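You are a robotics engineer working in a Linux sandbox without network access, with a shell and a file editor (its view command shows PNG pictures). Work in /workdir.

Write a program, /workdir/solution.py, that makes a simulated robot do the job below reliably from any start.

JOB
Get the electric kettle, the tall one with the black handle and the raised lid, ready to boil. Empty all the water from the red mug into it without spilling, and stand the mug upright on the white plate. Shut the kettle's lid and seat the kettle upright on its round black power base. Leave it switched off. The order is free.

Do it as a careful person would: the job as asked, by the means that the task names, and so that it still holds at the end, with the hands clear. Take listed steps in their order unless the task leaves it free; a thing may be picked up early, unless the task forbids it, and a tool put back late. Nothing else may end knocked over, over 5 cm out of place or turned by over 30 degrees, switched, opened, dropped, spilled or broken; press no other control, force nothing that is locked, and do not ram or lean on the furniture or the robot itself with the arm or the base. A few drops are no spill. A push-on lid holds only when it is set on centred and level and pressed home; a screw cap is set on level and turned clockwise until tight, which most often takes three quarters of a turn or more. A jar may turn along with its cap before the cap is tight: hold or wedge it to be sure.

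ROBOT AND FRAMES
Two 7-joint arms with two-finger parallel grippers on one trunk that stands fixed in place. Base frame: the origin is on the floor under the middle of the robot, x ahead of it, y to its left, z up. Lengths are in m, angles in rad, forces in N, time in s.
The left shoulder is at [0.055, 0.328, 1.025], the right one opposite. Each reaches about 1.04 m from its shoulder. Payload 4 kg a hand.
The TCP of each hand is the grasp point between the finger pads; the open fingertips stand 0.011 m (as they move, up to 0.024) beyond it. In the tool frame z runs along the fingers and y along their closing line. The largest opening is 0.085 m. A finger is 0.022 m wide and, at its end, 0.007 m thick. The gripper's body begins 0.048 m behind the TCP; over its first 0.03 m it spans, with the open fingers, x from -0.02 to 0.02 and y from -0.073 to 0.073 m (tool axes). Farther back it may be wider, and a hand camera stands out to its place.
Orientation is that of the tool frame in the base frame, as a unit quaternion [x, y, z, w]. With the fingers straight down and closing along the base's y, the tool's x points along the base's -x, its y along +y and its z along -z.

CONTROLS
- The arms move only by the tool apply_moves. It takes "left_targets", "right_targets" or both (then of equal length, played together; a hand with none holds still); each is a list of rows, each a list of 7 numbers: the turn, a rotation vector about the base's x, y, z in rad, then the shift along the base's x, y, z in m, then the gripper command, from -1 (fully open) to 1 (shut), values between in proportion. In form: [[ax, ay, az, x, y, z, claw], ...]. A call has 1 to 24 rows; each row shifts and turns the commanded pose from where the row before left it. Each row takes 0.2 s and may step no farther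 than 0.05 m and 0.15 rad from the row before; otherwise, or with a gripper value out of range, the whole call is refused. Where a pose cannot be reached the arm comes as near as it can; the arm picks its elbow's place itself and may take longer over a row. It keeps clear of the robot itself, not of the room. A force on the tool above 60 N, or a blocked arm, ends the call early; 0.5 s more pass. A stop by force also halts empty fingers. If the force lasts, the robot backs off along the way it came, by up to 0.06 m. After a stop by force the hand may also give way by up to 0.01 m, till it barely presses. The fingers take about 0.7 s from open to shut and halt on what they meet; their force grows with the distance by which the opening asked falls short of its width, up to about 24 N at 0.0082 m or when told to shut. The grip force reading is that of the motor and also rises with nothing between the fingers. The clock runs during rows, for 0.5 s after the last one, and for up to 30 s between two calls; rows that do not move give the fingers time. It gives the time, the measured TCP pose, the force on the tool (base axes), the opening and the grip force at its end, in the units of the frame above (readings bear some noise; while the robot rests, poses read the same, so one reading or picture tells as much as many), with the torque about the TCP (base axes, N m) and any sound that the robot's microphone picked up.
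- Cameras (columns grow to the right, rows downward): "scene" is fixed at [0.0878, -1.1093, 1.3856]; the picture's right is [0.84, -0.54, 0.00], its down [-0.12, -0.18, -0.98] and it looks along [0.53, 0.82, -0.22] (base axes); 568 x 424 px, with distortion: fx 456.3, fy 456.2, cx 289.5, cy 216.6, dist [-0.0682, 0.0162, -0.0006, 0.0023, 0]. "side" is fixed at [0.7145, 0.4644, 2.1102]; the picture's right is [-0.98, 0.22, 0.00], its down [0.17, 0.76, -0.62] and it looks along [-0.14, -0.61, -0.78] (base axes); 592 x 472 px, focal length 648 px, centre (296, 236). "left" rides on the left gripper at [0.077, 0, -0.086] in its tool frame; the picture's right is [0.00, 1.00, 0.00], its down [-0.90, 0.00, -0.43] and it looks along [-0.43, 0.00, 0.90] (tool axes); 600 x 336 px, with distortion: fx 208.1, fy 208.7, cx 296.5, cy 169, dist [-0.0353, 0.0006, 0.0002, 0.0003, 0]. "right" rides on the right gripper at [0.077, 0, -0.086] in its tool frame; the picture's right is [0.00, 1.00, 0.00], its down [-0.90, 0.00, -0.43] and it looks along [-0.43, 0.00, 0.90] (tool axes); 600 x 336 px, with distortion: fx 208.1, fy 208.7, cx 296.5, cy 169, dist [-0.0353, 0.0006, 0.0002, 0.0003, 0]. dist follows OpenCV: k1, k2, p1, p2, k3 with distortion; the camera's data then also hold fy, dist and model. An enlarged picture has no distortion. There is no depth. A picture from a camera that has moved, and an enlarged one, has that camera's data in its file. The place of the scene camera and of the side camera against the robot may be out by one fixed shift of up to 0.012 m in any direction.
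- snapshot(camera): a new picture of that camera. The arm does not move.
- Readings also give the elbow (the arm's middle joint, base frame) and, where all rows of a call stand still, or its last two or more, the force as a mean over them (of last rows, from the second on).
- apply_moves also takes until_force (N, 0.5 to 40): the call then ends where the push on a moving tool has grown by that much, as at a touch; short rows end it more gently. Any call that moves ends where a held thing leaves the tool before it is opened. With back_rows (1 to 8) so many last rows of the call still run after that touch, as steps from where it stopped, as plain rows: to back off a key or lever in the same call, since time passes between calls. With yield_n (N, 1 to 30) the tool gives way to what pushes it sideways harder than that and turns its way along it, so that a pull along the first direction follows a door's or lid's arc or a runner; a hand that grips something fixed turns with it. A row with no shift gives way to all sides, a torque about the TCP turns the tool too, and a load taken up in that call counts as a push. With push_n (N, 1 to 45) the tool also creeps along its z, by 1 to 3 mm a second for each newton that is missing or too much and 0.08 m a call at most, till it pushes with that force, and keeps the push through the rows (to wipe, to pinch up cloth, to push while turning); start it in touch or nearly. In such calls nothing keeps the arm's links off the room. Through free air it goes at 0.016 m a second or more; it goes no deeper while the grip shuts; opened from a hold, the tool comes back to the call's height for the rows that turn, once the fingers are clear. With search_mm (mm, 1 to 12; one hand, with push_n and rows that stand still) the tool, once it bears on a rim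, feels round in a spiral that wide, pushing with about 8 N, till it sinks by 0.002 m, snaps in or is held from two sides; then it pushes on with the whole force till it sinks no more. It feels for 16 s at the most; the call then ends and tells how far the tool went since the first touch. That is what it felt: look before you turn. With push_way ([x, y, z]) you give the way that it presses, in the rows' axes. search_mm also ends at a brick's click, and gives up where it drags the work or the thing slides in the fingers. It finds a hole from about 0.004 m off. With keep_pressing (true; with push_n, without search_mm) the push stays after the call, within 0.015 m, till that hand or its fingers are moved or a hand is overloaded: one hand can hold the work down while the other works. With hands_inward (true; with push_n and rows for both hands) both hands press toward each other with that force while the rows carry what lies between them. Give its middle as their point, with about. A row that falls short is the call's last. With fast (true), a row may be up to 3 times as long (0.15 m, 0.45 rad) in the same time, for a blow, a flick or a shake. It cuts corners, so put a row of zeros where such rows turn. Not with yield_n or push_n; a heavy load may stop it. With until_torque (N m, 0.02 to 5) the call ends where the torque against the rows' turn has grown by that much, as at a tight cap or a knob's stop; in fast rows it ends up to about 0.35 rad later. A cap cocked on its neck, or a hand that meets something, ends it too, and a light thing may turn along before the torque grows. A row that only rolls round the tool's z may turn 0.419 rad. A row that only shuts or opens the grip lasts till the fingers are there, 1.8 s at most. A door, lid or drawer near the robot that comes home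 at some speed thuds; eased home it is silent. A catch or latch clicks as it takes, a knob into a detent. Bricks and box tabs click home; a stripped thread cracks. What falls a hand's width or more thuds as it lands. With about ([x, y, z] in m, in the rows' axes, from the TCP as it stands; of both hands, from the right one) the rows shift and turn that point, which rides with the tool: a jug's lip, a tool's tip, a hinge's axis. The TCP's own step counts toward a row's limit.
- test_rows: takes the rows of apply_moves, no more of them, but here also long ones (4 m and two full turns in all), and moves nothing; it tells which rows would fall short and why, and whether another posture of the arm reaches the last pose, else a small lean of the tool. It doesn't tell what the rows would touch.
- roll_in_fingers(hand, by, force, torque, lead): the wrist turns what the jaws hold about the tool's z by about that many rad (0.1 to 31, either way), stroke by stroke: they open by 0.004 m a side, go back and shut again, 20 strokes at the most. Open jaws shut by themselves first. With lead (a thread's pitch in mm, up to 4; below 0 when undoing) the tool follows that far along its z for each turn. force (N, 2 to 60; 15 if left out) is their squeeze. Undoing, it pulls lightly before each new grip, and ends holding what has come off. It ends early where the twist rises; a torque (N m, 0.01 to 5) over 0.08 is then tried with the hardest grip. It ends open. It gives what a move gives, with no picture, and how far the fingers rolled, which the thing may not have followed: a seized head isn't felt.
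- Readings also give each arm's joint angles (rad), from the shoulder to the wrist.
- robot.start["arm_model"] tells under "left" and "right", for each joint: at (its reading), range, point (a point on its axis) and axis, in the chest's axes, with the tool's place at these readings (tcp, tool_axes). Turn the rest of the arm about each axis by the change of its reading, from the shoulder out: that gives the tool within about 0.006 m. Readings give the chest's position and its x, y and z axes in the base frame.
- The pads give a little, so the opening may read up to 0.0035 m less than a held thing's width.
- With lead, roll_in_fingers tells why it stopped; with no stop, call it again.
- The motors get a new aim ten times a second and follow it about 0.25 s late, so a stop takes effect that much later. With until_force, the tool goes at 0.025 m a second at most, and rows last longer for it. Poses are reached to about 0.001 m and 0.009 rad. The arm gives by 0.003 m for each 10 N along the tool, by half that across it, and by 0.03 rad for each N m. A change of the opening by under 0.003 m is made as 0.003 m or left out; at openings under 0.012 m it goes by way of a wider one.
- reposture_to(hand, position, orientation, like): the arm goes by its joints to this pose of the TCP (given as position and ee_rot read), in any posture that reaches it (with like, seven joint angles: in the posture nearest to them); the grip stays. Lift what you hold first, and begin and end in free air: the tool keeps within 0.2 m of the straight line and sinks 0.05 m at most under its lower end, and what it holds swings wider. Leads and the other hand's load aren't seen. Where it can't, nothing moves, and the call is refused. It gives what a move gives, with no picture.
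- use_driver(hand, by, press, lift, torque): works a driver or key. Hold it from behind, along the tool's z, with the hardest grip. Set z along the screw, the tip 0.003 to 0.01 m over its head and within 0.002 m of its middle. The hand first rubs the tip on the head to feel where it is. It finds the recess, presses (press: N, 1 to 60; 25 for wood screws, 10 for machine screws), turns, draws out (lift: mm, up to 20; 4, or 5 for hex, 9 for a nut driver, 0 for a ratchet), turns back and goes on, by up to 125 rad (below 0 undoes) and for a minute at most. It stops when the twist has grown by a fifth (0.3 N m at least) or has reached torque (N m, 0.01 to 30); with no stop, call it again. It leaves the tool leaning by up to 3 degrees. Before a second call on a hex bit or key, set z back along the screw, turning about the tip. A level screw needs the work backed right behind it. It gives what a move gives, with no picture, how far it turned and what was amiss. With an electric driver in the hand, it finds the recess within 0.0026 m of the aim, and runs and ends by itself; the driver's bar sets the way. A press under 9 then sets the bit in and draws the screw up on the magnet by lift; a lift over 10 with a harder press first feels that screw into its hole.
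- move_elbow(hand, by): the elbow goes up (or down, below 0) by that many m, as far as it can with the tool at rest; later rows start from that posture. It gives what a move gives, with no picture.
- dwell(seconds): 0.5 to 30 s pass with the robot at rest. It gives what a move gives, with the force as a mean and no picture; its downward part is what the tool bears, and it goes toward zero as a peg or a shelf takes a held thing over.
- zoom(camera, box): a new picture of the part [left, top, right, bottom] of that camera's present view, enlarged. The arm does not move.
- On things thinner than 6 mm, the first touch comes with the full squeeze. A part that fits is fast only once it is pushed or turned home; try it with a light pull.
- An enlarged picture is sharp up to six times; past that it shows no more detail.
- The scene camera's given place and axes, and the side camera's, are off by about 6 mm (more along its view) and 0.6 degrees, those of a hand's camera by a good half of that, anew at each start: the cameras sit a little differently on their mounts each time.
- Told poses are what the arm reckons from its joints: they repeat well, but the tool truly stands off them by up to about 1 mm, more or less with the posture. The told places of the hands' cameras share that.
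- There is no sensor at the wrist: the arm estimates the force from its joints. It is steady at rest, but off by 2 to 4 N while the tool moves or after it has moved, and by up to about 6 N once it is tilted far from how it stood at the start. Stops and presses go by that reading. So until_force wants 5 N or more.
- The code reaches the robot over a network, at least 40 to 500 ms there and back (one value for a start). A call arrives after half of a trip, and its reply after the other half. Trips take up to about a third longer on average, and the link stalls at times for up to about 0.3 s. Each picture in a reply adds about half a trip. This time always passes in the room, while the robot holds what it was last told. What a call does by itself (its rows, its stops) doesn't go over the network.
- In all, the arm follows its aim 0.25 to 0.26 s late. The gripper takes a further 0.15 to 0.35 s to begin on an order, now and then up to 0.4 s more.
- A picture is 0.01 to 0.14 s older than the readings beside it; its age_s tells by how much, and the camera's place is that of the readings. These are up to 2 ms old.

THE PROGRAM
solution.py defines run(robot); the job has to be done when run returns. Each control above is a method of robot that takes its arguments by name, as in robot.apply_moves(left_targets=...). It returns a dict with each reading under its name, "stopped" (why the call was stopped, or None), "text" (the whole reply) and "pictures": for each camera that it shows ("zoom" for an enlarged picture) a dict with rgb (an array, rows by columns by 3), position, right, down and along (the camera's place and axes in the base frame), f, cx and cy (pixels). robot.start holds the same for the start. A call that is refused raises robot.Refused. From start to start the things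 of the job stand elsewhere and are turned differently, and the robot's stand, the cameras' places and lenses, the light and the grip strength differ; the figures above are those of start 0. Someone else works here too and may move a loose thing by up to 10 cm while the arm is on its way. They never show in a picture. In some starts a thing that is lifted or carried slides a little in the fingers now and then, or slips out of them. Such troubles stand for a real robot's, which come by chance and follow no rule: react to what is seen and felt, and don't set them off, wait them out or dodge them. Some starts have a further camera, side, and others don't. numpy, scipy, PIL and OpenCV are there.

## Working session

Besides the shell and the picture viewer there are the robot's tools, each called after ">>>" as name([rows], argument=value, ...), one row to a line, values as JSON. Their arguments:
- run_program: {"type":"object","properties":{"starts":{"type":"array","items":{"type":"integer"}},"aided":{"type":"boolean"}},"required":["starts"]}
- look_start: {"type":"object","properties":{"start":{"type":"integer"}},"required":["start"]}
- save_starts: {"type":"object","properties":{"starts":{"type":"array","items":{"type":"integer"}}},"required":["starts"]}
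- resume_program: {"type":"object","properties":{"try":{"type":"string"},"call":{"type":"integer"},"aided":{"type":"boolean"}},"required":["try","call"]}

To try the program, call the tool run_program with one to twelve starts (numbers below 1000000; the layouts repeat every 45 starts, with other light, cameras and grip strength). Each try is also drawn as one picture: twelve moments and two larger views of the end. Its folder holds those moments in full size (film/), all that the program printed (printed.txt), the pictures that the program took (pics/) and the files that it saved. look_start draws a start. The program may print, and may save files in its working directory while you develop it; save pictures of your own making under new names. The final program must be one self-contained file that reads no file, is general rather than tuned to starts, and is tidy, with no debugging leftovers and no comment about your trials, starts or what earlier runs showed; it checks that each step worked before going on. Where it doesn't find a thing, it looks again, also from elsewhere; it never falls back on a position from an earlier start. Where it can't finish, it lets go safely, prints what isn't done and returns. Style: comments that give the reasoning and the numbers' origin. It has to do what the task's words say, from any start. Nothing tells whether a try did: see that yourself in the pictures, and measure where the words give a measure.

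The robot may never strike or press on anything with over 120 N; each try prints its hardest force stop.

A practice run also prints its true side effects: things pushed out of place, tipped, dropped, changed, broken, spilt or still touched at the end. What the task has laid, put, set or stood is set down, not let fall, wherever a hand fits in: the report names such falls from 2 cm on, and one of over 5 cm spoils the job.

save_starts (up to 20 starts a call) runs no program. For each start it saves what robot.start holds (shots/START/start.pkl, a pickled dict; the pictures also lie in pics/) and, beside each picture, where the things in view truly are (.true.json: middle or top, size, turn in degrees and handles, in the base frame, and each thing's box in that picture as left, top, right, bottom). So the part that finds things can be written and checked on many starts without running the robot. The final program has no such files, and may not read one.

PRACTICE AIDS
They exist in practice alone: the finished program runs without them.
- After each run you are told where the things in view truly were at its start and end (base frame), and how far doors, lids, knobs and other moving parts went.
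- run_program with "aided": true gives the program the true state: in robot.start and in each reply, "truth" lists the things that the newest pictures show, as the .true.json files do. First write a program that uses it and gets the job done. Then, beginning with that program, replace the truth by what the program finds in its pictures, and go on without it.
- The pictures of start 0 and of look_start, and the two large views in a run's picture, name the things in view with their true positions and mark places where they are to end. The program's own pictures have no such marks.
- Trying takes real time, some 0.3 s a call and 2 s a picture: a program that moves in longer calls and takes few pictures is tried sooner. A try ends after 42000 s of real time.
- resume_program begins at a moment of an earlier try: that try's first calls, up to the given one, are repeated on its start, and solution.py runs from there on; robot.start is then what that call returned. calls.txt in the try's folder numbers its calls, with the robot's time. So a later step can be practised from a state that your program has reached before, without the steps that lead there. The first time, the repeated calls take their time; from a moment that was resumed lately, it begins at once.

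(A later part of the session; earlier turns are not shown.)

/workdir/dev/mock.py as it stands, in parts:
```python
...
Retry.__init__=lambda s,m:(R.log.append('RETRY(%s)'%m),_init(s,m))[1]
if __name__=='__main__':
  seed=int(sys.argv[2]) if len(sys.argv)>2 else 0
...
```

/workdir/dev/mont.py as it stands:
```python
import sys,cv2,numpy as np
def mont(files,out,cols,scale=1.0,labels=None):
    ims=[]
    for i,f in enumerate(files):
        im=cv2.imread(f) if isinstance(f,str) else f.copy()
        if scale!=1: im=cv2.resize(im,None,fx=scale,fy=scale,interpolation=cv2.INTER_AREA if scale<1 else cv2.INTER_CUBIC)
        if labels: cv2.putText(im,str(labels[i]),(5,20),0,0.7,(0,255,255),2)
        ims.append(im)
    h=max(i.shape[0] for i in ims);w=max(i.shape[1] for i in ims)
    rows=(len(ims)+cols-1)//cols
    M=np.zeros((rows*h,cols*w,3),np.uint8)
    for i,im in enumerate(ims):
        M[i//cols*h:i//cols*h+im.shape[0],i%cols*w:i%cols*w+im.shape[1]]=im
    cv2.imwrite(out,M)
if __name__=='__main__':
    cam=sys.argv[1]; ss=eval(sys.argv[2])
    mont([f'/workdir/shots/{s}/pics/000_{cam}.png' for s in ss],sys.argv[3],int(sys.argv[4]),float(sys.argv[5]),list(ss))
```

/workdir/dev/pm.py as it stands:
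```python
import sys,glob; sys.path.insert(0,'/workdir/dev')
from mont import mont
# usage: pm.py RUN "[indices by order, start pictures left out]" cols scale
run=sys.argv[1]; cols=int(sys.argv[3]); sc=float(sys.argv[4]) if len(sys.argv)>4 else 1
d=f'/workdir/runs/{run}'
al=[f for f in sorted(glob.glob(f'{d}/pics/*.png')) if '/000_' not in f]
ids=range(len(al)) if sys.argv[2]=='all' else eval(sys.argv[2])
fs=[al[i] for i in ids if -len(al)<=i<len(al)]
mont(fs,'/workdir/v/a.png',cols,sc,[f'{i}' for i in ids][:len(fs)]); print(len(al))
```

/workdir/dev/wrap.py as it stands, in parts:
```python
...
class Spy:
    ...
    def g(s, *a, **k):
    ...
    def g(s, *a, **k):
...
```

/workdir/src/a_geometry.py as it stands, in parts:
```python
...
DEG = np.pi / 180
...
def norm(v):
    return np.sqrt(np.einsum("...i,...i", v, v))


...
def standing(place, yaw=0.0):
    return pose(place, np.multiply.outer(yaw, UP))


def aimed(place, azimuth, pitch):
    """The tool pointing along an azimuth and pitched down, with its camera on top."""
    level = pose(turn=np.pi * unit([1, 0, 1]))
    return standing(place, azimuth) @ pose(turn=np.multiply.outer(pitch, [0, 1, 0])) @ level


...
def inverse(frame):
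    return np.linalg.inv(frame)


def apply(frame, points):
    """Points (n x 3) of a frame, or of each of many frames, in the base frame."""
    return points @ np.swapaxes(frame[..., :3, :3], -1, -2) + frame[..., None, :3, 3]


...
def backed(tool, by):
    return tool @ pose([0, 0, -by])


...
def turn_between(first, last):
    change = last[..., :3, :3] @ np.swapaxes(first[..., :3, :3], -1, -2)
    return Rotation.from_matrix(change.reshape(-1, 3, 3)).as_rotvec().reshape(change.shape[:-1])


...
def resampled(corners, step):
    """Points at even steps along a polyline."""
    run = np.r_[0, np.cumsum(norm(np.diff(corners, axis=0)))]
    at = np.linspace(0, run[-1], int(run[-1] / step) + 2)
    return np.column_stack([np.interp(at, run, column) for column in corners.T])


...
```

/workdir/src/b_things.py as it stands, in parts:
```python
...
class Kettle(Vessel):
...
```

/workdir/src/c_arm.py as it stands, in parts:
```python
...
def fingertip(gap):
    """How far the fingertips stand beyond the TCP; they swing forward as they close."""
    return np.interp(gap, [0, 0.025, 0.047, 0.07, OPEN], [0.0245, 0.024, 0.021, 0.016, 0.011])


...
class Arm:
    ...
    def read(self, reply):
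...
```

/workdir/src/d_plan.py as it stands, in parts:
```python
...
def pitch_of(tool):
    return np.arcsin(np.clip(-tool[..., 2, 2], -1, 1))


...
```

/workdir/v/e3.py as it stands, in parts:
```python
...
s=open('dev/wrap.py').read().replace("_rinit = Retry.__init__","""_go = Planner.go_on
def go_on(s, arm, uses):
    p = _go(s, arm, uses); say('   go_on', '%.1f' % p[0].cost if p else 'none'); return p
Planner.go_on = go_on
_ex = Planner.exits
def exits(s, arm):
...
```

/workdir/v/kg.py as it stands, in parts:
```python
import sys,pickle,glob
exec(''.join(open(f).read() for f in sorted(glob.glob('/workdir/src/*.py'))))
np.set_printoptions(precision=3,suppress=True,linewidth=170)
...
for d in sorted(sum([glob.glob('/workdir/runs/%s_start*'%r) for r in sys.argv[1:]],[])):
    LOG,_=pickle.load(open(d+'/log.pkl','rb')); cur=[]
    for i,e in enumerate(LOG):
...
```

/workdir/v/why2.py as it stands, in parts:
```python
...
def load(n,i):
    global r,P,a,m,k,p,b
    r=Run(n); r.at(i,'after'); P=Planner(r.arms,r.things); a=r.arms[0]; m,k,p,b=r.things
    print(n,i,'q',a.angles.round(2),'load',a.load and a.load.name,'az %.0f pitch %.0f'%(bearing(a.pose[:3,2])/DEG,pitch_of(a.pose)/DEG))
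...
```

View /workdir/v/a.png

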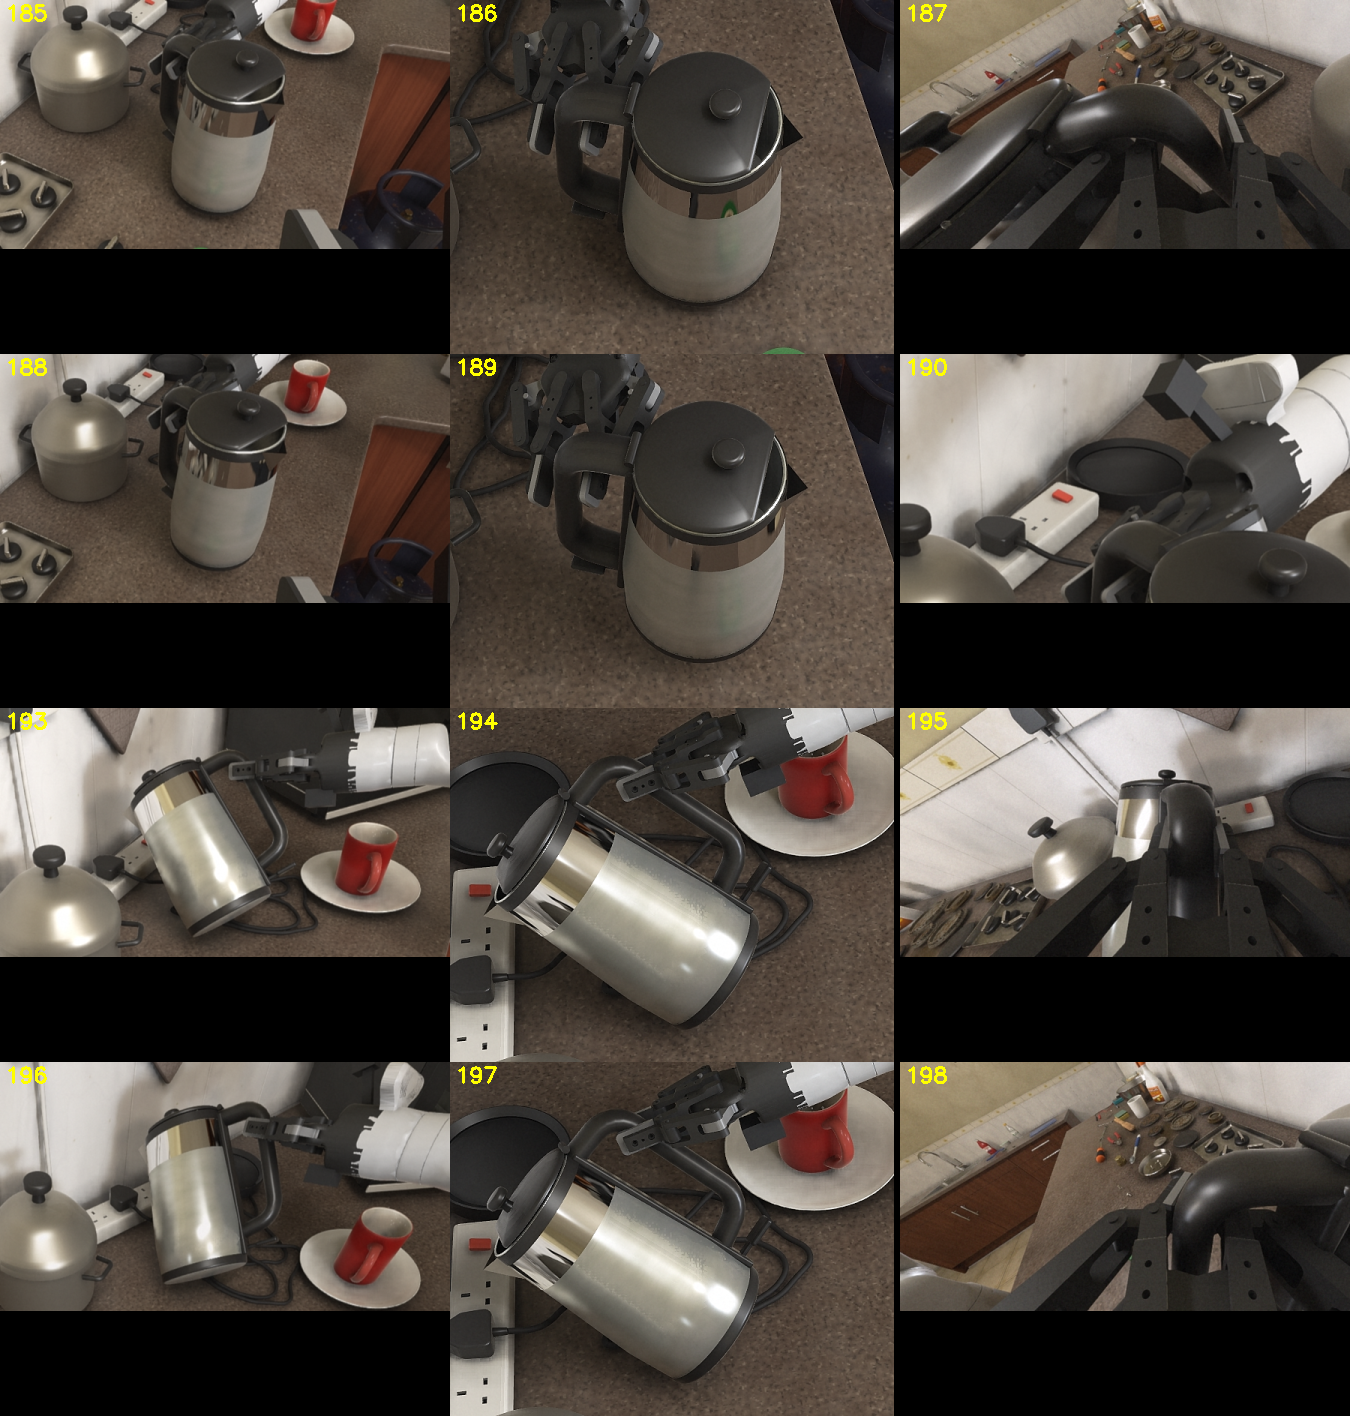

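```bash
cd /workdir && cat v/kg.py; cat > v/kh.py <<'E'
import sys,pickle,glob,os
exec(''.join(open(f).read() for f in sorted(glob.glob('/workdir/src/*.py'))))
np.set_printoptions(precision=3,suppress=True,linewidth=200)
for d in sorted(sum([glob.glob(f'/workdir/runs/{r}_start*') for r in sys.argv[1:]],[])):
    if not os.path.exists(d+'/log.pkl'): continue
    LOG,_=pickle.load(open(d+'/log.pkl','rb')); row=[]; h0=None
    def flush():
        global row
        if row: print(os.path.basename(d).replace('_start',':'),*row)
        row=[]
    for e in LOG:
        a=e['after']['arms']['right']
        if a[3]!='kettle': flush(); h0=None; continue
        if e['thing']!='kettle': continue
        if h0 is None:
            h0=e['before']['arms']['right'][4]; g=inverse(h0); side=np.sign(g[1,2]); row.append('p%2.0f %s|'%(pitch_of(g)/DEG,'L' if side>0 else 'R'))
        rel=inverse(h0)@a[4]   # kettle now in its first frame
        r=turn_between(np.eye(4),rel)/DEG; bar=(apply(rel,np.array([Kettle.GRIP.place]))[0]-Kettle.GRIP.place)*1000
        # forward = side*y ; swivel forward: body(-x) goes to side*y => rotation about z of -side
        row.append('%s[f%.0f t%.0f s%.0f z%.0f y%.0f g%.0f]'%('' if e['out'] else '!',-side*r[2],side*r[0],-r[1],bar[2],side*bar[1],a[2]*1000))
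    flush()
E
python3 v/kh.py 026 027 028 | cut -c1-230
```

```text
import sys,pickle,glob
exec(''.join(open(f).read() for f in sorted(glob.glob('/workdir/src/*.py'))))
np.set_printoptions(precision=3,suppress=True,linewidth=170)
rows=[]
for d in sorted(sum([glob.glob('/workdir/runs/%s_start*'%r) for r in sys.argv[1:]],[])):
    LOG,_=pickle.load(open(d+'/log.pkl','rb')); cur=[]
    for i,e in enumerate(LOG):
        a=e['after']['arms']['right']
        if e['what']=='look' and e['thing']=='kettle':
            if a[3]=='kettle': cur.append((a,e))
            elif cur:
                a0=cur[0][0]; 
                def rel(a):
                    t=inverse(a[4]); return origin(t), wrap(bearing(t[:3,2]))/DEG
                p0,y0=rel(a0); p1,y1=rel(cur[-1][0])
                rows.append((round(pitch_of(a0[0])/DEG),'%-12s pitch %2.0f gap %s tilt %s tcp %s>%s az %.0f>%.0f'%(d.split('/')[-1].replace('start',''),pitch_of(a0[0])/DEG,'%.0f>%.0f max %.0f'%(a0[2]*1e3,cur[-1][0][2]*1e3,max(c[0][2] for c in cur)*1e3),'%d>%d'%(cur[0][1]['T']['electric kettle']['tilt'],max(c[1]['T']['electric kettle']['tilt'] for c in cur)),(p0*1e3).round().astype(int),(p1*1e3).round().astype(int),y0,y1))); cur=[]
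for r in sorted(rows): print(r[1])
026:1 p 8 R| [f-1 t-1 s-0 z-1 y0 g38] [f-1 t-1 s-1 z-1 y0 g38] [f-0 t-0 s-0 z0 y-0 g38] [f1 t0 s0 z-3 y-1 g38] [f1 t0 s-0 z-2 y-2 g38]
026:15 p22 R| [f6 t-5 s9 z-4 y1 g47] [f6 t-5 s9 z-4 y1 g47] ![f6 t-5 s9 z-4 y1 g26] ![f6 t-5 s9 z-4 y1 g26]
026:15 p14 R| [f-1 t-1 s3 z-1 y0 g41] [f-1 t-1 s4 z-2 y-1 g41] [f-3 t-3 s5 z-2 y1 g42] [f-6 t-5 s5 z-2 y1 g42] [f-6 t-5 s5 z-2 y0 g42] [f-7 t-6 s5 z-2 y-0 g42] [f-9 t-7 s5 z-3 y0 g42] [f-10 t-8 s5 z-2 y0 g42]
026:18 p 8 R| [f-0 t-1 s-1 z-1 y0 g37] [f-1 t-1 s-1 z-1 y1 g37] [f-2 t-1 s-1 z-1 y1 g38] [f-3 t-3 s-0 z-0 y0 g38] [f-4 t-3 s-1 z-0 y1 g38]
026:23 p 8 R| [f-1 t-1 s-0 z-1 y0 g38] [f-1 t-1 s-0 z-0 y1 g38] [f-3 t-2 s-0 z-1 y0 g38] [f-5 t-4 s-0 z-1 y-0 g38] [f-5 t-4 s-0 z-2 y-0 g38] [f-5 t-4 s0 z-2 y0 g38] [f-6 t-4 s0 z-2 y-0 g38] [f-6 t-4 s0 z-2 y-0 g38]
026:23 p 8 R| [f1 t1 s-2 z-3 y-0 g36] [f2 t1 s-2 z-4 y1 g36] [f1 t0 s-2 z-3 y2 g36] [f-0 t-1 s-2 z-3 y2 g37] [f-1 t-2 s-2 z-3 y2 g37]
026:23 p14 R| [f1 t0 s-2 z-3 y1 g36] [f1 t0 s-2 z-2 y1 g36] [f0 t-0 s-2 z-3 y1 g37] [f-1 t-1 s-1 z-2 y1 g37] [f-2 t-1 s-1 z-2 y1 g37]
026:23 p 8 R| [f1 t0 s-1 z-3 y0 g37] [f1 t-0 s-1 z-3 y1 g37] [f-0 t-1 s-1 z-3 y1 g38] [f-1 t-2 s-0 z-3 y1 g38] [f-2 t-2 s-1 z-3 y1 g38]
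026:23 p 8 R| [f1 t-0 s-1 z-3 y1 g37] [f2 t-0 s-1 z-3 y1 g37] [f1 t-0 s-1 z-2 y2 g37] [f-1 t-2 s-1 z-3 y2 g37] [f-1 t-2 s-1 z-2 y2 g38]
026:30 p14 L| [f-0 t-1 s-0 z-0 y-1 g37] [f-0 t-1 s-0 z-0 y-1 g37] [f-1 t-1 s-0 z-1 y-1 g38] [f-1 t-1 s0 z-0 y-2 g38] [f-2 t-1 s0 z-1 y-3 g38]
026:31 p22 L| [f-1 t-1 s2 z-1 y1 g40] [f-1 t-1 s2 z-2 y-0 g40] [f-2 t-2 s3 z-1 y1 g40] [f-3 t-2 s3 z-1 y0 g41] [f-4 t-3 s4 z-1 y0 g41]
026:37 p22 R| [f-2 t-2 s3 z-1 y1 g42] [f-1 t-2 s4 z-1 y-0 g42] [f-2 t-2 s4 z-2 y-0 g42] [f-2 t-2 s4 z-2 y0 g42] [f-3 t-2 s4 z-1 y0 g42]
026:37 p14 R| [f-2 t-2 s5 z-3 y0 g42] [f-2 t-2 s5 z-2 y-0 g42] [f-2 t-2 s5 z-3 y0 g42] [f-2 t-2 s5 z-3 y0 g43] [f-4 t-3 s5 z-2 y-0 g43] [f-4 t-3 s5 z-3 y-0 g43]
026:39 p22 L| [f-2 t-1 s0 z-1 y2 g38] [f-2 t-1 s0 z-1 y2 g38] [f-2 t-0 s1 z-0 y0 g38] [f-6 t-3 s2 z0 y1 g39] [f-6 t-4 s1 z-1 y2 g39] [f-7 t-4 s1 z-1 y2 g39] [f-8 t-5 s1 z-2 y3 g39] [f-9 t-6 s1 z-1 y2 g39]
026:42 p22 R| [f-1 t-1 s-1 z-0 y-1 g38] [f-1 t-1 s-0 z-0 y-1 g38] [f0 t0 s-1 z-0 y-2 g37] [f-0 t-1 s-1 z-2 y-3 g37] [f-1 t-1 s-1 z-1 y-2 g37]
026:44 p22 R| [f-1 t-1 s1 z-0 y1 g39] [f-1 t-1 s1 z-1 y1 g39] [f-2 t-2 s2 z-1 y-1 g39] [f-3 t-2 s2 z-1 y-1 g40] [f-3 t-3 s2 z-1 y-2 g40]
026:9 p14 R| [f-1 t-1 s-0 z0 y0 g38] [f-1 t-1 s-0 z0 y1 g38] [f-2 t-2 s-0 z0 y1 g38] [f-2 t-2 s-0 z-0 y1 g38] [f-2 t-2 s0 z1 y0 g38]
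027:453 p14 R| [f-1 t-1 s3 z-1 y0 g41] [f-0 t-1 s4 z-3 y0 g41] [f-2 t-2 s4 z-3 y-0 g41] [f-3 t-3 s5 z-3 y-1 g42] [f-3 t-3 s5 z-3 y-1 g42] [f-3 t-3 s5 z-3 y-1 g42] [f-3 t-3 s5 z-3 y-1 g42] [f-4 t-4 s5 z-3 y-1 g42]
027:501 p22 R| [f-1 t-2 s5 z-3 y0 g42] [f-1 t-2 s5 z-3 y1 g42] [f-2 t-3 s5 z-3 y0 g42] [f-3 t-4 s5 z-2 y-1 g42] [f-4 t-4 s5 z-2 y-1 g42]
027:551 p22 R| [f-1 t-1 s-1 z-0 y1 g37] [f-1 t-1 s-1 z-1 y0 g38] [f-1 t-1 s-0 z-0 y0 g38] [f-2 t-2 s-0 z-0 y0 g38] [f-3 t-2 s-0 z-0 y0 g38]
027:601 p22 R| [f-1 t-1 s-0 z-1 y-0 g38] [f-1 t-1 s-0 z-1 y-0 g38] [f-1 t-1 s-0 z-1 y1 g38] [f-2 t-2 s1 z-1 y1 g38] [f-2 t-2 s1 z-1 y1 g38]
027:647 p14 R| [f-1 t-1 s-0 z-0 y0 g38] [f-1 t-1 s-0 z-0 y0 g38] [f-2 t-1 s0 z0 y-0 g38] [f-3 t-2 s-0 z-5 y-0 g37] [f-3 t-3 s-0 z-6 y-1 g37]
027:697 p23 R| [f-1 t-1 s0 z-2 y2 g38] [f-1 t-1 s0 z-0 y1 g38] [f-1 t-1 s0 z0 y0 g38] [f-2 t-2 s1 z1 y0 g38] [f-2 t-2 s1 z1 y1 g38]
027:744 p22 R| [f-1 t-1 s-1 z0 y0 g37] [f-1 t-1 s-0 z-0 y0 g37] [f-1 t-1 s-0 z-1 y0 g37] [f-2 t-1 s-1 z-1 y1 g37] [f-2 t-2 s-1 z-1 y1 g37]
027:794 p 8 L| [f-1 t-1 s5 z-2 y0 g42] [f-1 t-1 s5 z-2 y-0 g42] [f-2 t-2 s6 z-2 y-1 g42] [f-2 t-1 s5 z-2 y-3 g42] [f-3 t-2 s6 z-2 y-4 g42]
027:842 p 8 R| [f-1 t-1 s7 z-3 y-1 g44] [f-1 t-2 s7 z-4 y-1 g44] [f-1 t-1 s7 z-3 y-1 g44] [f8 t-5 s10 z-5 y-3 g47] [f9 t-5 s10 z-6 y-3 g47] [f12 t-8 s9 z-6 y-3 g46] [f18 t-14 s8 z-7 y-6 g43] [f18 t-14 s7 z-7 y-6 g43] [f16 t-16 s7 
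027:888 p22 R| [f-2 t-1 s3 z-1 y0 g41] [f-1 t-1 s3 z-1 y0 g41] [f-1 t-1 s4 z-2 y-1 g42] [f-2 t-3 s4 z-2 y0 g42] [f-3 t-3 s4 z-3 y1 g42]
027:935 p22 R| [f-1 t-1 s-0 z-0 y-0 g38] [f-1 t-1 s-0 z-1 y0 g38] [f-1 t-1 s-0 z-1 y0 g38] [f-2 t-1 s-0 z-0 y-1 g38] [f-2 t-2 s-0 z0 y-0 g38]
027:985 p22 L| [f-1 t-1 s-1 z-0 y-0 g37] [f-1 t-1 s-0 z-0 y-0 g37] [f-0 t-0 s-0 z-0 y-0 g37] [f-2 t-1 s-0 z-2 y-0 g37] [f-3 t-2 s-0 z-2 y-1 g37]
027:985 p14 L| [f2 t2 s-1 z-0 y1 g37] [f2 t2 s-1 z-1 y1 g37] [f1 t1 s-1 z-1 y2 g37] [f-1 t-0 s-0 z-1 y2 g37] [f-2 t-1 s-1 z-0 y1 g37]
028:1080 p22 R| [f-1 t-1 s1 z-0 y1 g39] [f3 t-4 s2 z-5 y3 g40] [f0 t-6 s3 z-5 y4 g40] [f-2 t-7 s2 z-5 y3 g40] [f-2 t-7 s3 z-5 y4 g40] [f-3 t-8 s3 z-5 y5 g40] [f-4 t-8 s3 z-5 y5 g40] [f-3 t-10 s3 z-7 y8 g40]
028:1127 p22 R| [f-1 t-1 s-0 z-1 y1 g37] [f-1 t-1 s-0 z-1 y1 g37] [f-2 t-2 s-1 z-1 y-1 g37] [f-3 t-2 s-1 z-0 y-1 g37] [f-3 t-2 s-1 z0 y-1 g37]
028:1174 p 8 L| [f-1 t-1 s1 z-0 y0 g39] [f-1 t-1 s1 z-0 y0 g39] [f-1 t-1 s1 z0 y0 g39] [f-2 t-1 s1 z-0 y1 g40] [f-2 t-1 s2 z-0 y1 g40]
028:1220 p14 R| [f-1 t-1 s4 z-2 y0 g41] [f1 t-2 s4 z-4 y3 g41] [f2 t-5 s2 z-4 y3 g40] [f0 t-6 s3 z-4 y2 g40] [f-1 t-8 s3 z-5 y2 g40]
028:1268 p22 L| [f-1 t-1 s-1 z-0 y-0 g38] [f-1 t-1 s-0 z-0 y-0 g38] [f-0 t0 s-0 z-0 y-1 g38] [f1 t-1 s-1 z-2 y-1 g38] [f-2 t-2 s-0 z-1 y-1 g38]
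028:1315 p22 R| [f-1 t-1 s-2 z-4 y1 g36] [f-1 t-1 s-2 z-4 y0 g36] [f-2 t-2 s-2 z-4 y1 g36] [f-2 t-2 s-2 z-3 y1 g36] [f-2 t-1 s-2 z-2 y2 g36]
028:1371 p14 L| [f-1 t-2 s4 z-0 y1 g41] [f-1 t-2 s4 z-1 y1 g41] ![f-1 t-2 s4 z-1 y1 g26] ![f-1 t-2 s4 z-1 y1 g26] ![f-1 t-2 s4 z-1 y1 g26]
028:1371 p 8 R| [f-1 t-1 s4 z-2 y-0 g41] [f-1 t-1 s4 z-1 y-1 g41] [f-0 t-2 s6 z-3 y0 g43] [f-2 t-3 s6 z-5 y1 g42] [f-2 t-4 s6 z-5 y1 g42]
028:1423 p22 R| [f-1 t-1 s0 z-1 y-0 g38] [f-1 t-1 s1 z-1 y-0 g39] [f-2 t-3 s2 z-4 y-0 g39] [f-1 t-5 s1 z-6 y6 g39] [f-3 t-7 s1 z-7 y5 g39]
028:1474 p14 R| [f-1 t-1 s-1 z-1 y1 g38] [f-1 t-1 s-0 z0 y0 g38] [f-2 t-1 s-0 z0 y1 g38] [f-2 t-2 s-0 z0 y1 g38] [f-3 t-2 s-0 z-0 y0 g38]
028:1528 p22 R| [f-1 t-1 s-1 z-1 y1 g37] [f0 t-2 s-3 z-7 y4 g36] [f-2 t-4 s-3 z-8 y5 g36] [f-1 t-5 s-3 z-11 y10 g36] [f-2 t-6 s-3 z-11 y9 g36]
```

```bash
cd /workdir && which gcc cc clang; python3 -c "import numba" 2>&1 | tail -1; cat > v/fork.py <<'E'
# own rough rigid-body model of the fork grasp: how does it behave when the pads get slippery?
import glob,sys,itertools,os
exec(''.join(open(f).read() for f in sorted(glob.glob('/workdir/src/*.py'))[:3]))
np.set_printoptions(precision=3,suppress=True,linewidth=200)
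def sim(C,T0=.9,Tend=None):
    n=len(C); g=lambda k:np.array([c[k] for c in C],float)
    pitch,lean,roll,skew,F,mu2,dur,zg,short=[g(k) for k in 'pitch lean roll skew F mu dur z short'.split()]
    tool=np.array([backed(aimed([.113,0,z],s*DEG,p*DEG),sh)@standing([0,0,0],r*DEG) for p,r,s,z,sh in zip(pitch,roll,skew,zg,short)])
    K0=inverse(tool); com=np.array([.005,0,.075]); m=1.48; I=np.array([.0065,.0075,.0042])
    R=K0[:,:3,:3].copy(); x=apply(K0,com[None])[:,0]; v=np.zeros((n,3)); w=np.zeros((n,3))
    H=resampled(Kettle.HANDLE[:5],.0025); H=H[H[:,2]>.115]-com; S=len(H)
    gap=.022*np.tan(roll*DEG)+.026/np.cos(roll*DEG); gv=np.zeros(n); st=np.zeros((n,2,S,3)); dt=4e-4; k=1.2e4
    Tend=Tend or T0+dur.max()+.4; sgn=np.array([1,-1.])[None,:,None]; out=np.zeros(n,bool); snaps=[]
    def report():
        Kf=np.tile(np.eye(4),(n,1,1)); Kf[:,:3,:3]=R; Kf[:,:3,3]=x-R@com; rel=tool@Kf; r=turn_between(np.eye(4),rel)/DEG
        bar=(apply(rel,np.array([[.113,0,.157]]))[:,0]-[.113,0,.157])*1000
        return np.column_stack([-r[:,2],r[:,0],-r[:,1],bar[:,2],bar[:,1],gap*1000])
    for i in range(int(Tend/dt)):
        t=i*dt; a=lean*DEG*np.clip((t-.4)/.3,0,1)
        G=np.einsum('nij,nj->ni',K0[:,:3,:3],np.column_stack([0*a,-np.sin(a),-np.cos(a)]))*9.81*min(1,t/.3)
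        mu=np.where((t>T0)&(t<T0+dur),mu2,.8)[:,None,None]
        r=H@np.swapaxes(R,1,2); P=(x[:,None]+r)[:,None]; V=(v[:,None]+np.cross(w[:,None],r))[:,None].repeat(2,1); V[...,1]-=sgn*gv[:,None,None]/2
        tip=fingertip(gap); c=np.zeros((n,2,1,3)); c[...,1]=sgn*(gap[:,None,None]/2+.005); c[...,2]=(tip-.022)[:,None,None]
        d=P-c; d=d-np.clip(d,[-.011,-.005,-.022],[.011,.005,.022]); L=norm(d); pen=.013-L; on=pen>0; N=d/(L[...,None]+1e-9)
        vn=(V*N).sum(-1); fn=np.maximum(k*pen-8*vn,0)*on
        st+=(V-vn[...,None]*N)*dt; st-=(st*N).sum(-1)[...,None]*N; ft=-k*st-4*(V-vn[...,None]*N); mag=norm(ft); sc=np.minimum(1,mu*fn/(mag+1e-9)); ft*=sc[...,None]; st*=sc[...,None]
        f=fn[...,None]*N+ft; fg=-(f[...,1]*sgn).sum((1,2))/2; f=f.sum(1)
        pp=np.maximum(-.048+.013-P[:,0,:,2],0)*(np.abs(P[:,0,:,0])<.02)*(np.abs(P[:,0,:,1])<.03); f[...,2]+=k*pp
        Fs=f.sum(1); Ts=np.cross(r,f).sum(1)
        hs=np.zeros((n,8,3)); rad=np.array([.013]*6+[.03,.042])
        for j,(y,z) in enumerate(((gap/2+.015,tip-.051),((gap/2+.015+.046+.12*gap)/2,(tip-.123)/2),(.046+.12*gap,-.072+0*gap))):
            for q,xx in enumerate((-.006,.006)): hs[:,2*j+q]=np.column_stack([xx+0*y,y*np.sign(x[:,1]),z])
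        hs[:,6,2]=-.085; hs[:,7,2]=-.115
        loc=(hs-x[:,None])@R+com; rr=norm(loc[...,:2]); pen=(np.interp(loc[...,2],*Kettle.WALL.T)+rad-.002-rr)*(loc[...,2]<.225)
        nl=np.zeros_like(loc); nl[...,:2]=-loc[...,:2]/rr[...,None]; nl=nl@np.swapaxes(R,1,2); r2=hs-x[:,None]; V2=v[:,None]+np.cross(w[:,None],r2)
        f2=(np.maximum(k*pen-40*(V2*nl).sum(-1),0)*(pen>0))[...,None]*nl; Fs+=f2.sum(1); Ts+=np.cross(r2,f2).sum(1)
        live=(~out)[:,None]
        v+=dt*(Fs/m+G-.5*v)*live; v*=live; wb=np.einsum('nji,nj->ni',R,w); tb=np.einsum('nji,nj->ni',R,Ts)
        wb+=dt*((tb-np.cross(wb,I*wb))/I-2*wb); w=np.einsum('nij,nj->ni',R,wb)*live
        gv+=dt*(fg-F-250*gv)/.5; gv*=~out; gap=np.clip(gap+dt*gv,0,.085); x+=dt*v; R=Rotation.from_rotvec(w*dt).as_matrix()@R
        out|=gap<.012
        if abs(t-T0)<dt/2: snaps.append(report())
    return snaps[0],report(),out
def grid(**k):
    base=dict(pitch=[14],lean=[0],roll=[25],skew=[94],F=[24],mu=[.1],dur=[1],z=[.157],short=[-.002]); base.update(k)
    return [dict(zip(base,v)) for v in itertools.product(*base.values())]
def show(C,keys,per):
    a,b,out=sim(C)
    for i in range(0,len(C),per):
        print(' '.join('%s%g'%(k,C[i][k]) for k in keys),'| s%.0f g%.0f |'%(a[i,2],a[i,5]),*['%-28s'%('OUT' if out[j] else 'f%.0f t%.0f s%.0f z%.0f y%.0f g%.0f'%tuple(b[j])) for j in range(i,i+per)],flush=True)
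if __name__=='__main__': exec(sys.argv[1])
E
time python3 v/fork.py "show(grid(pitch=[8,22],lean=[0,6,11,16],F=[16,24],mu=[.3,.15,.07,.02]),['pitch','lean','F'],4)"
```

```text
ModuleNotFoundError: No module named 'numba'
pitch8 lean0 F16 | s6 g42 | f140 t-47 s61 z-709 y90 g18  OUT                          OUT                          OUT                         
pitch8 lean0 F24 | s3 g39 | OUT                          OUT                          OUT                          OUT                         
pitch8 lean6 F16 | s5 g42 | f-21 t-2 s8 z-1 y-0 g46      f-23 t6 s10 z-1 y4 g47       f-25 t8 s11 z-1 y8 g48       OUT                         
pitch8 lean6 F24 | s2 g39 | f-21 t-1 s5 z-2 y-1 g42      f-21 t5 s5 z-3 y2 g42        f-23 t9 s6 z-3 y7 g42        OUT                         
pitch8 lean11 F16 | s8 g44 | f-22 t-2 s9 z-1 y-0 g46      f-22 t2 s9 z-1 y1 g46        f-22 t4 s10 z-2 y2 g48       f-26 t4 s10 z-5 y17 g48     
pitch8 lean11 F24 | s5 g41 | f-21 t-1 s5 z-2 y-1 g42      f-21 t3 s5 z-3 y0 g42        f-21 t4 s4 z-4 y2 g42        f-24 t5 s5 z-5 y14 g41      
pitch8 lean16 F16 | s8 g44 | f-21 t-4 s8 z-1 y-1 g45      f-21 t-3 s9 z-1 y-1 g46      f-21 t-3 s9 z-2 y-2 g47      OUT                         
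pitch8 lean16 F24 | s5 g41 | f-21 t-3 s5 z-1 y-1 g42      f-20 t-2 s4 z-3 y-1 g41      f-20 t-2 s3 z-5 y-2 g41      f-19 t-3 s4 z-3 y-6 g42     
pitch22 lean0 F16 | s4 g41 | OUT                          OUT                          OUT                          OUT                         
pitch22 lean0 F24 | s1 g39 | OUT                          OUT                          OUT                          OUT                         
pitch22 lean6 F16 | s3 g41 | f-22 t-3 s6 z-0 y0 g44       f-24 t4 s8 z-0 y5 g46        OUT                          OUT                         
pitch22 lean6 F24 | s2 g39 | f-20 t-1 s2 z-1 y0 g40       f-21 t2 s3 z-1 y2 g41        OUT                          OUT                         
pitch22 lean11 F16 | s6 g43 | f-23 t-3 s6 z0 y-0 g44       f-23 t-2 s8 z0 y1 g46        f-25 t0 s9 z-1 y6 g47        OUT                         
pitch22 lean11 F24 | s3 g40 | f-21 t-2 s3 z-1 y-0 g40      f-21 t-2 s3 z-1 y-0 g41      f-21 t-0 s3 z-3 y3 g41       OUT                         
pitch22 lean16 F16 | s6 g44 | f-23 t-5 s7 z0 y-1 g45       f-23 t-5 s8 z0 y-1 g46       f-24 t-4 s8 z-1 y1 g47       OUT                         
pitch22 lean16 F24 | s2 g40 | f-21 t-4 s3 z-1 y-1 g41      f-21 t-4 s3 z-1 y-1 g41      f-21 t-4 s2 z-3 y0 g41       OUT                         which: no gcc in (/usr/local/sbin:/usr/local/bin:/usr/sbin:/usr/bin:/sbin:/bin)
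which: no cc in (/usr/local/sbin:/usr/local/bin:/usr/sbin:/usr/bin:/sbin:/bin)
which: no clang in (/usr/local/sbin:/usr/local/bin:/usr/sbin:/usr/bin:/sbin:/bin)

real	0m10.432s
user	0m10.479s
sys	0m0.044s
```

```bash
cd /workdir && python3 v/fork.py "show(grid(pitch=[8,22],skew=[94,88],lean=[0,3,5,8],F=[16],mu=[.5,.3,.1],dur=[.15,1.5]),['pitch','skew','lean'],6)" | cut -c1-220 &
cd /workdir && python3 v/fork.py "show(grid(pitch=[14],roll=[25,32],z=[.157,.167],short=[-.002,-.008],lean=[0,8],F=[16],mu=[.3,.1,.04],dur=[.15,1.5]),['roll','z','short','lean'],6)" > v/o2.txt; wait; cut -c1-230 v/o2.txt
```

```text
pitch8 skew94 lean0 | s6 g42 | f3 t-0 s7 z-1 y0 g43         f4 t-0 s7 z-1 y0 g44         f6 t-1 s8 z-1 y0 g45         OUT                          OUT                          OUT                         
pitch8 skew88 lean0 | s6 g42 | f3 t-0 s7 z-1 y-0 g43        f3 t-0 s7 z-1 y-0 g43        f3 t-0 s7 z-1 y-0 g44        f4 t-0 s8 z-1 y0 g45         f6 t-1 s7 z-3 y1 g45         OUT                         
pitch8 skew94 lean3 | s6 g42 | f-17 t-1 s6 z-1 y0 g43       f-19 t-1 s7 z-1 y0 g44       f-16 t-1 s7 z-1 y0 g44       f-21 t-0 s9 z-1 y1 g46       f-22 t2 s7 z-3 y2 g45        f-24 t11 s10 z-1 y7 g47     
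pitch8 skew88 lean3 | s5 g42 | f-15 t-1 s6 z-1 y-0 g43      f-15 t-1 s7 z-1 y-0 g44      f-15 t-1 s7 z-1 y-0 g44      f-16 t0 s9 z-1 y0 g45        f-15 t2 s8 z-3 y1 g45        f-18 t10 s11 z-1 y6 g47     
pitch8 skew94 lean5 | s5 g42 | f-21 t-2 s7 z-1 y-0 g44      f-21 t-2 s7 z-1 y-0 g44      f-21 t-1 s8 z-1 y-0 g45      f-22 t-0 s9 z-1 y0 g46       f-21 t-0 s8 z-2 y0 g45       f-24 t9 s10 z-1 y6 g47      
pitch8 skew88 lean5 | s6 g42 | f-15 t-1 s7 z-1 y-0 g44      f-15 t-1 s7 z-1 y-0 g44      f-15 t-1 s8 z-1 y0 g45       f-16 t-0 s8 z-1 y0 g45       f-16 t2 s8 z-2 y1 g46        f-18 t9 s11 z-1 y6 g47      
pitch8 skew94 lean8 | s6 g43 | f-21 t-2 s7 z-1 y-0 g44      f-21 t-2 s7 z-1 y-0 g44      f-21 t-2 s8 z-1 y-0 g45      f-22 t-1 s9 z-1 y-0 g46      f-22 t3 s9 z-2 y2 g46        f-23 t7 s10 z-1 y4 g47      
pitch8 skew88 lean8 | s7 g43 | f-15 t-1 s7 z-1 y-0 g44      f-15 t-2 s7 z-1 y-0 g44      f-16 t-1 s8 z-1 y-0 g45      f-16 t-1 s9 z-1 y-0 g46      f-16 t4 s8 z-2 y2 g45        f-17 t5 s10 z-1 y3 g47      
pitch22 skew94 lean0 | s4 g41 | f9 t-1 s6 z-1 y0 g43         OUT                          OUT                          OUT                          OUT                          OUT                         
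pitch22 skew88 lean0 | s3 g41 | f4 t-0 s4 z-1 y-0 g42        f17 t-1 s7 z-1 y0 g44        f8 t-1 s6 z-1 y0 g44         OUT                          OUT                          OUT                         
pitch22 skew94 lean3 | s4 g41 | f-18 t-2 s4 z-1 y0 g42       f-19 t-2 s5 z-1 y0 g42       f-21 t-2 s5 z-1 y0 g43       f-21 t-2 s6 z-1 y1 g44       f-19 t-1 s5 z-2 y3 g44       OUT                         
pitch22 skew88 lean3 | s3 g41 | f-15 t-1 s4 z-0 y0 g42       f-15 t-1 s4 z-0 y0 g42       f-16 t-1 s5 z-1 y0 g43       f-16 t-1 s6 z-0 y0 g44       f-16 t1 s6 z-2 y3 g44        OUT                         
pitch22 skew94 lean5 | s3 g41 | f-22 t-2 s5 z-0 y-0 g42      f-22 t-2 s5 z-0 y0 g43       f-22 t-2 s6 z-0 y0 g44       f-22 t-2 s6 z-0 y0 g44       f-22 t-2 s6 z-2 y2 g44       OUT                         
pitch22 skew88 lean5 | s4 g41 | f-15 t-2 s5 z-0 y0 g42       f-16 t-2 s5 z-0 y0 g42       f-16 t-1 s6 z-0 y0 g43       f-16 t-1 s6 z-0 y0 g44       f-17 t2 s7 z-0 y3 g45        OUT                         
pitch22 skew94 lean8 | s5 g42 | f-22 t-3 s5 z-0 y-0 g43      f-22 t-3 s5 z-0 y-0 g43      f-22 t-3 s6 z-0 y0 g44       f-22 t-3 s6 z-0 y0 g44       f-23 t0 s7 z-0 y2 g45        f-25 t2 s9 z-0 y5 g47       
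pitch22 skew88 lean8 | s5 g42 | f-16 t-2 s5 z-0 y-0 g43      f-16 t-2 s5 z-0 y-0 g43      f-16 t-2 s6 z-0 y-0 g43      f-16 t-2 s6 z-0 y0 g44       f-17 t-0 s6 z-1 y1 g44       f-18 t1 s8 z-0 y3 g46       
roll25 z0.157 short-0.002 lean0 | s5 g42 | f12 t-1 s8 z-2 y0 g45        f12 t-1 s8 z-2 y0 g45        OUT                          OUT                          OUT                          OUT                         
roll25 z0.167 short-0.002 lean0 | s10 g38 | OUT                          OUT                          OUT                          OUT                          OUT                          OUT                         
roll25 z0.157 short-0.002 lean0 | s5 g42 | OUT                          OUT                          OUT                          OUT                          OUT                          OUT                         
roll25 z0.167 short-0.002 lean0 | s10 g38 | OUT                          OUT                          OUT                          OUT                          OUT                          OUT                         
roll32 z0.157 short-0.002 lean0 | s-0 g44 | f21 t-0 s2 z-1 y0 g46        f21 t-0 s2 z-1 y0 g46        OUT                          OUT                          OUT                          OUT                         
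roll32 z0.167 short-0.002 lean0 | s28 g29 | OUT                          OUT                          OUT                          OUT                          OUT                          OUT                         
roll32 z0.157 short-0.002 lean0 | s-0 g44 | OUT                          OUT                          OUT                          OUT                          OUT                          OUT                         
roll32 z0.167 short-0.002 lean0 | s28 g29 | OUT                          OUT                          OUT                          OUT                          OUT                          OUT                         
roll25 z0.157 short-0.002 lean8 | s6 g43 | f-22 t-2 s7 z-1 y-0 g45      f-21 t-2 s7 z-1 y-0 g45      OUT                          f37 t-22 s10 z2 y-3 g40      f-22 t-2 s8 z-1 y-0 g45      f-21 t-2 s8 z-1 y-0 g45     
roll25 z0.167 short-0.002 lean8 | s2 g41 | OUT                          OUT                          f-23 t1 s8 z-1 y2 g46        f-22 t2 s9 z-1 y2 g46        OUT                          OUT                         
roll25 z0.157 short-0.002 lean8 | s6 g43 | f-24 t6 s10 z-0 y5 g47       f-22 t4 s9 z-1 y3 g47        OUT                          OUT                          f-23 t1 s8 z-2 y2 g46        f-22 t3 s9 z-2 y4 g46       
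roll25 z0.167 short-0.002 lean8 | s2 g41 | OUT                          OUT                          OUT                          OUT                          OUT                          OUT                         
roll32 z0.157 short-0.002 lean8 | s2 g45 | f-21 t-1 s2 z-0 y0 g46       f-20 t-1 s2 z-0 y0 g46       OUT                          OUT                          f-21 t-1 s3 z0 y0 g47        f-20 t-1 s3 z-0 y0 g47      
roll32 z0.167 short-0.002 lean8 | s31 g31 | OUT                          OUT                          f-22 t5 s4 z-0 y3 g48        f-21 t4 s4 z-0 y3 g47        OUT                          OUT                         
roll32 z0.157 short-0.002 lean8 | s2 g45 | f-23 t6 s6 z1 y5 g49         f-22 t4 s5 z0 y3 g49         OUT                          OUT                          f-23 t6 s4 z-0 y6 g48        f-22 t5 s4 z-0 y5 g48       
roll32 z0.167 short-0.002 lean8 | s31 g31 | OUT                          OUT                          OUT                          OUT                          OUT                          OUT                         
```

```bash
cd /workdir; python3 dev/pm.py 028_start36 "[38,39,40,44,45,46]" 3 0.8
```

```text
234
```

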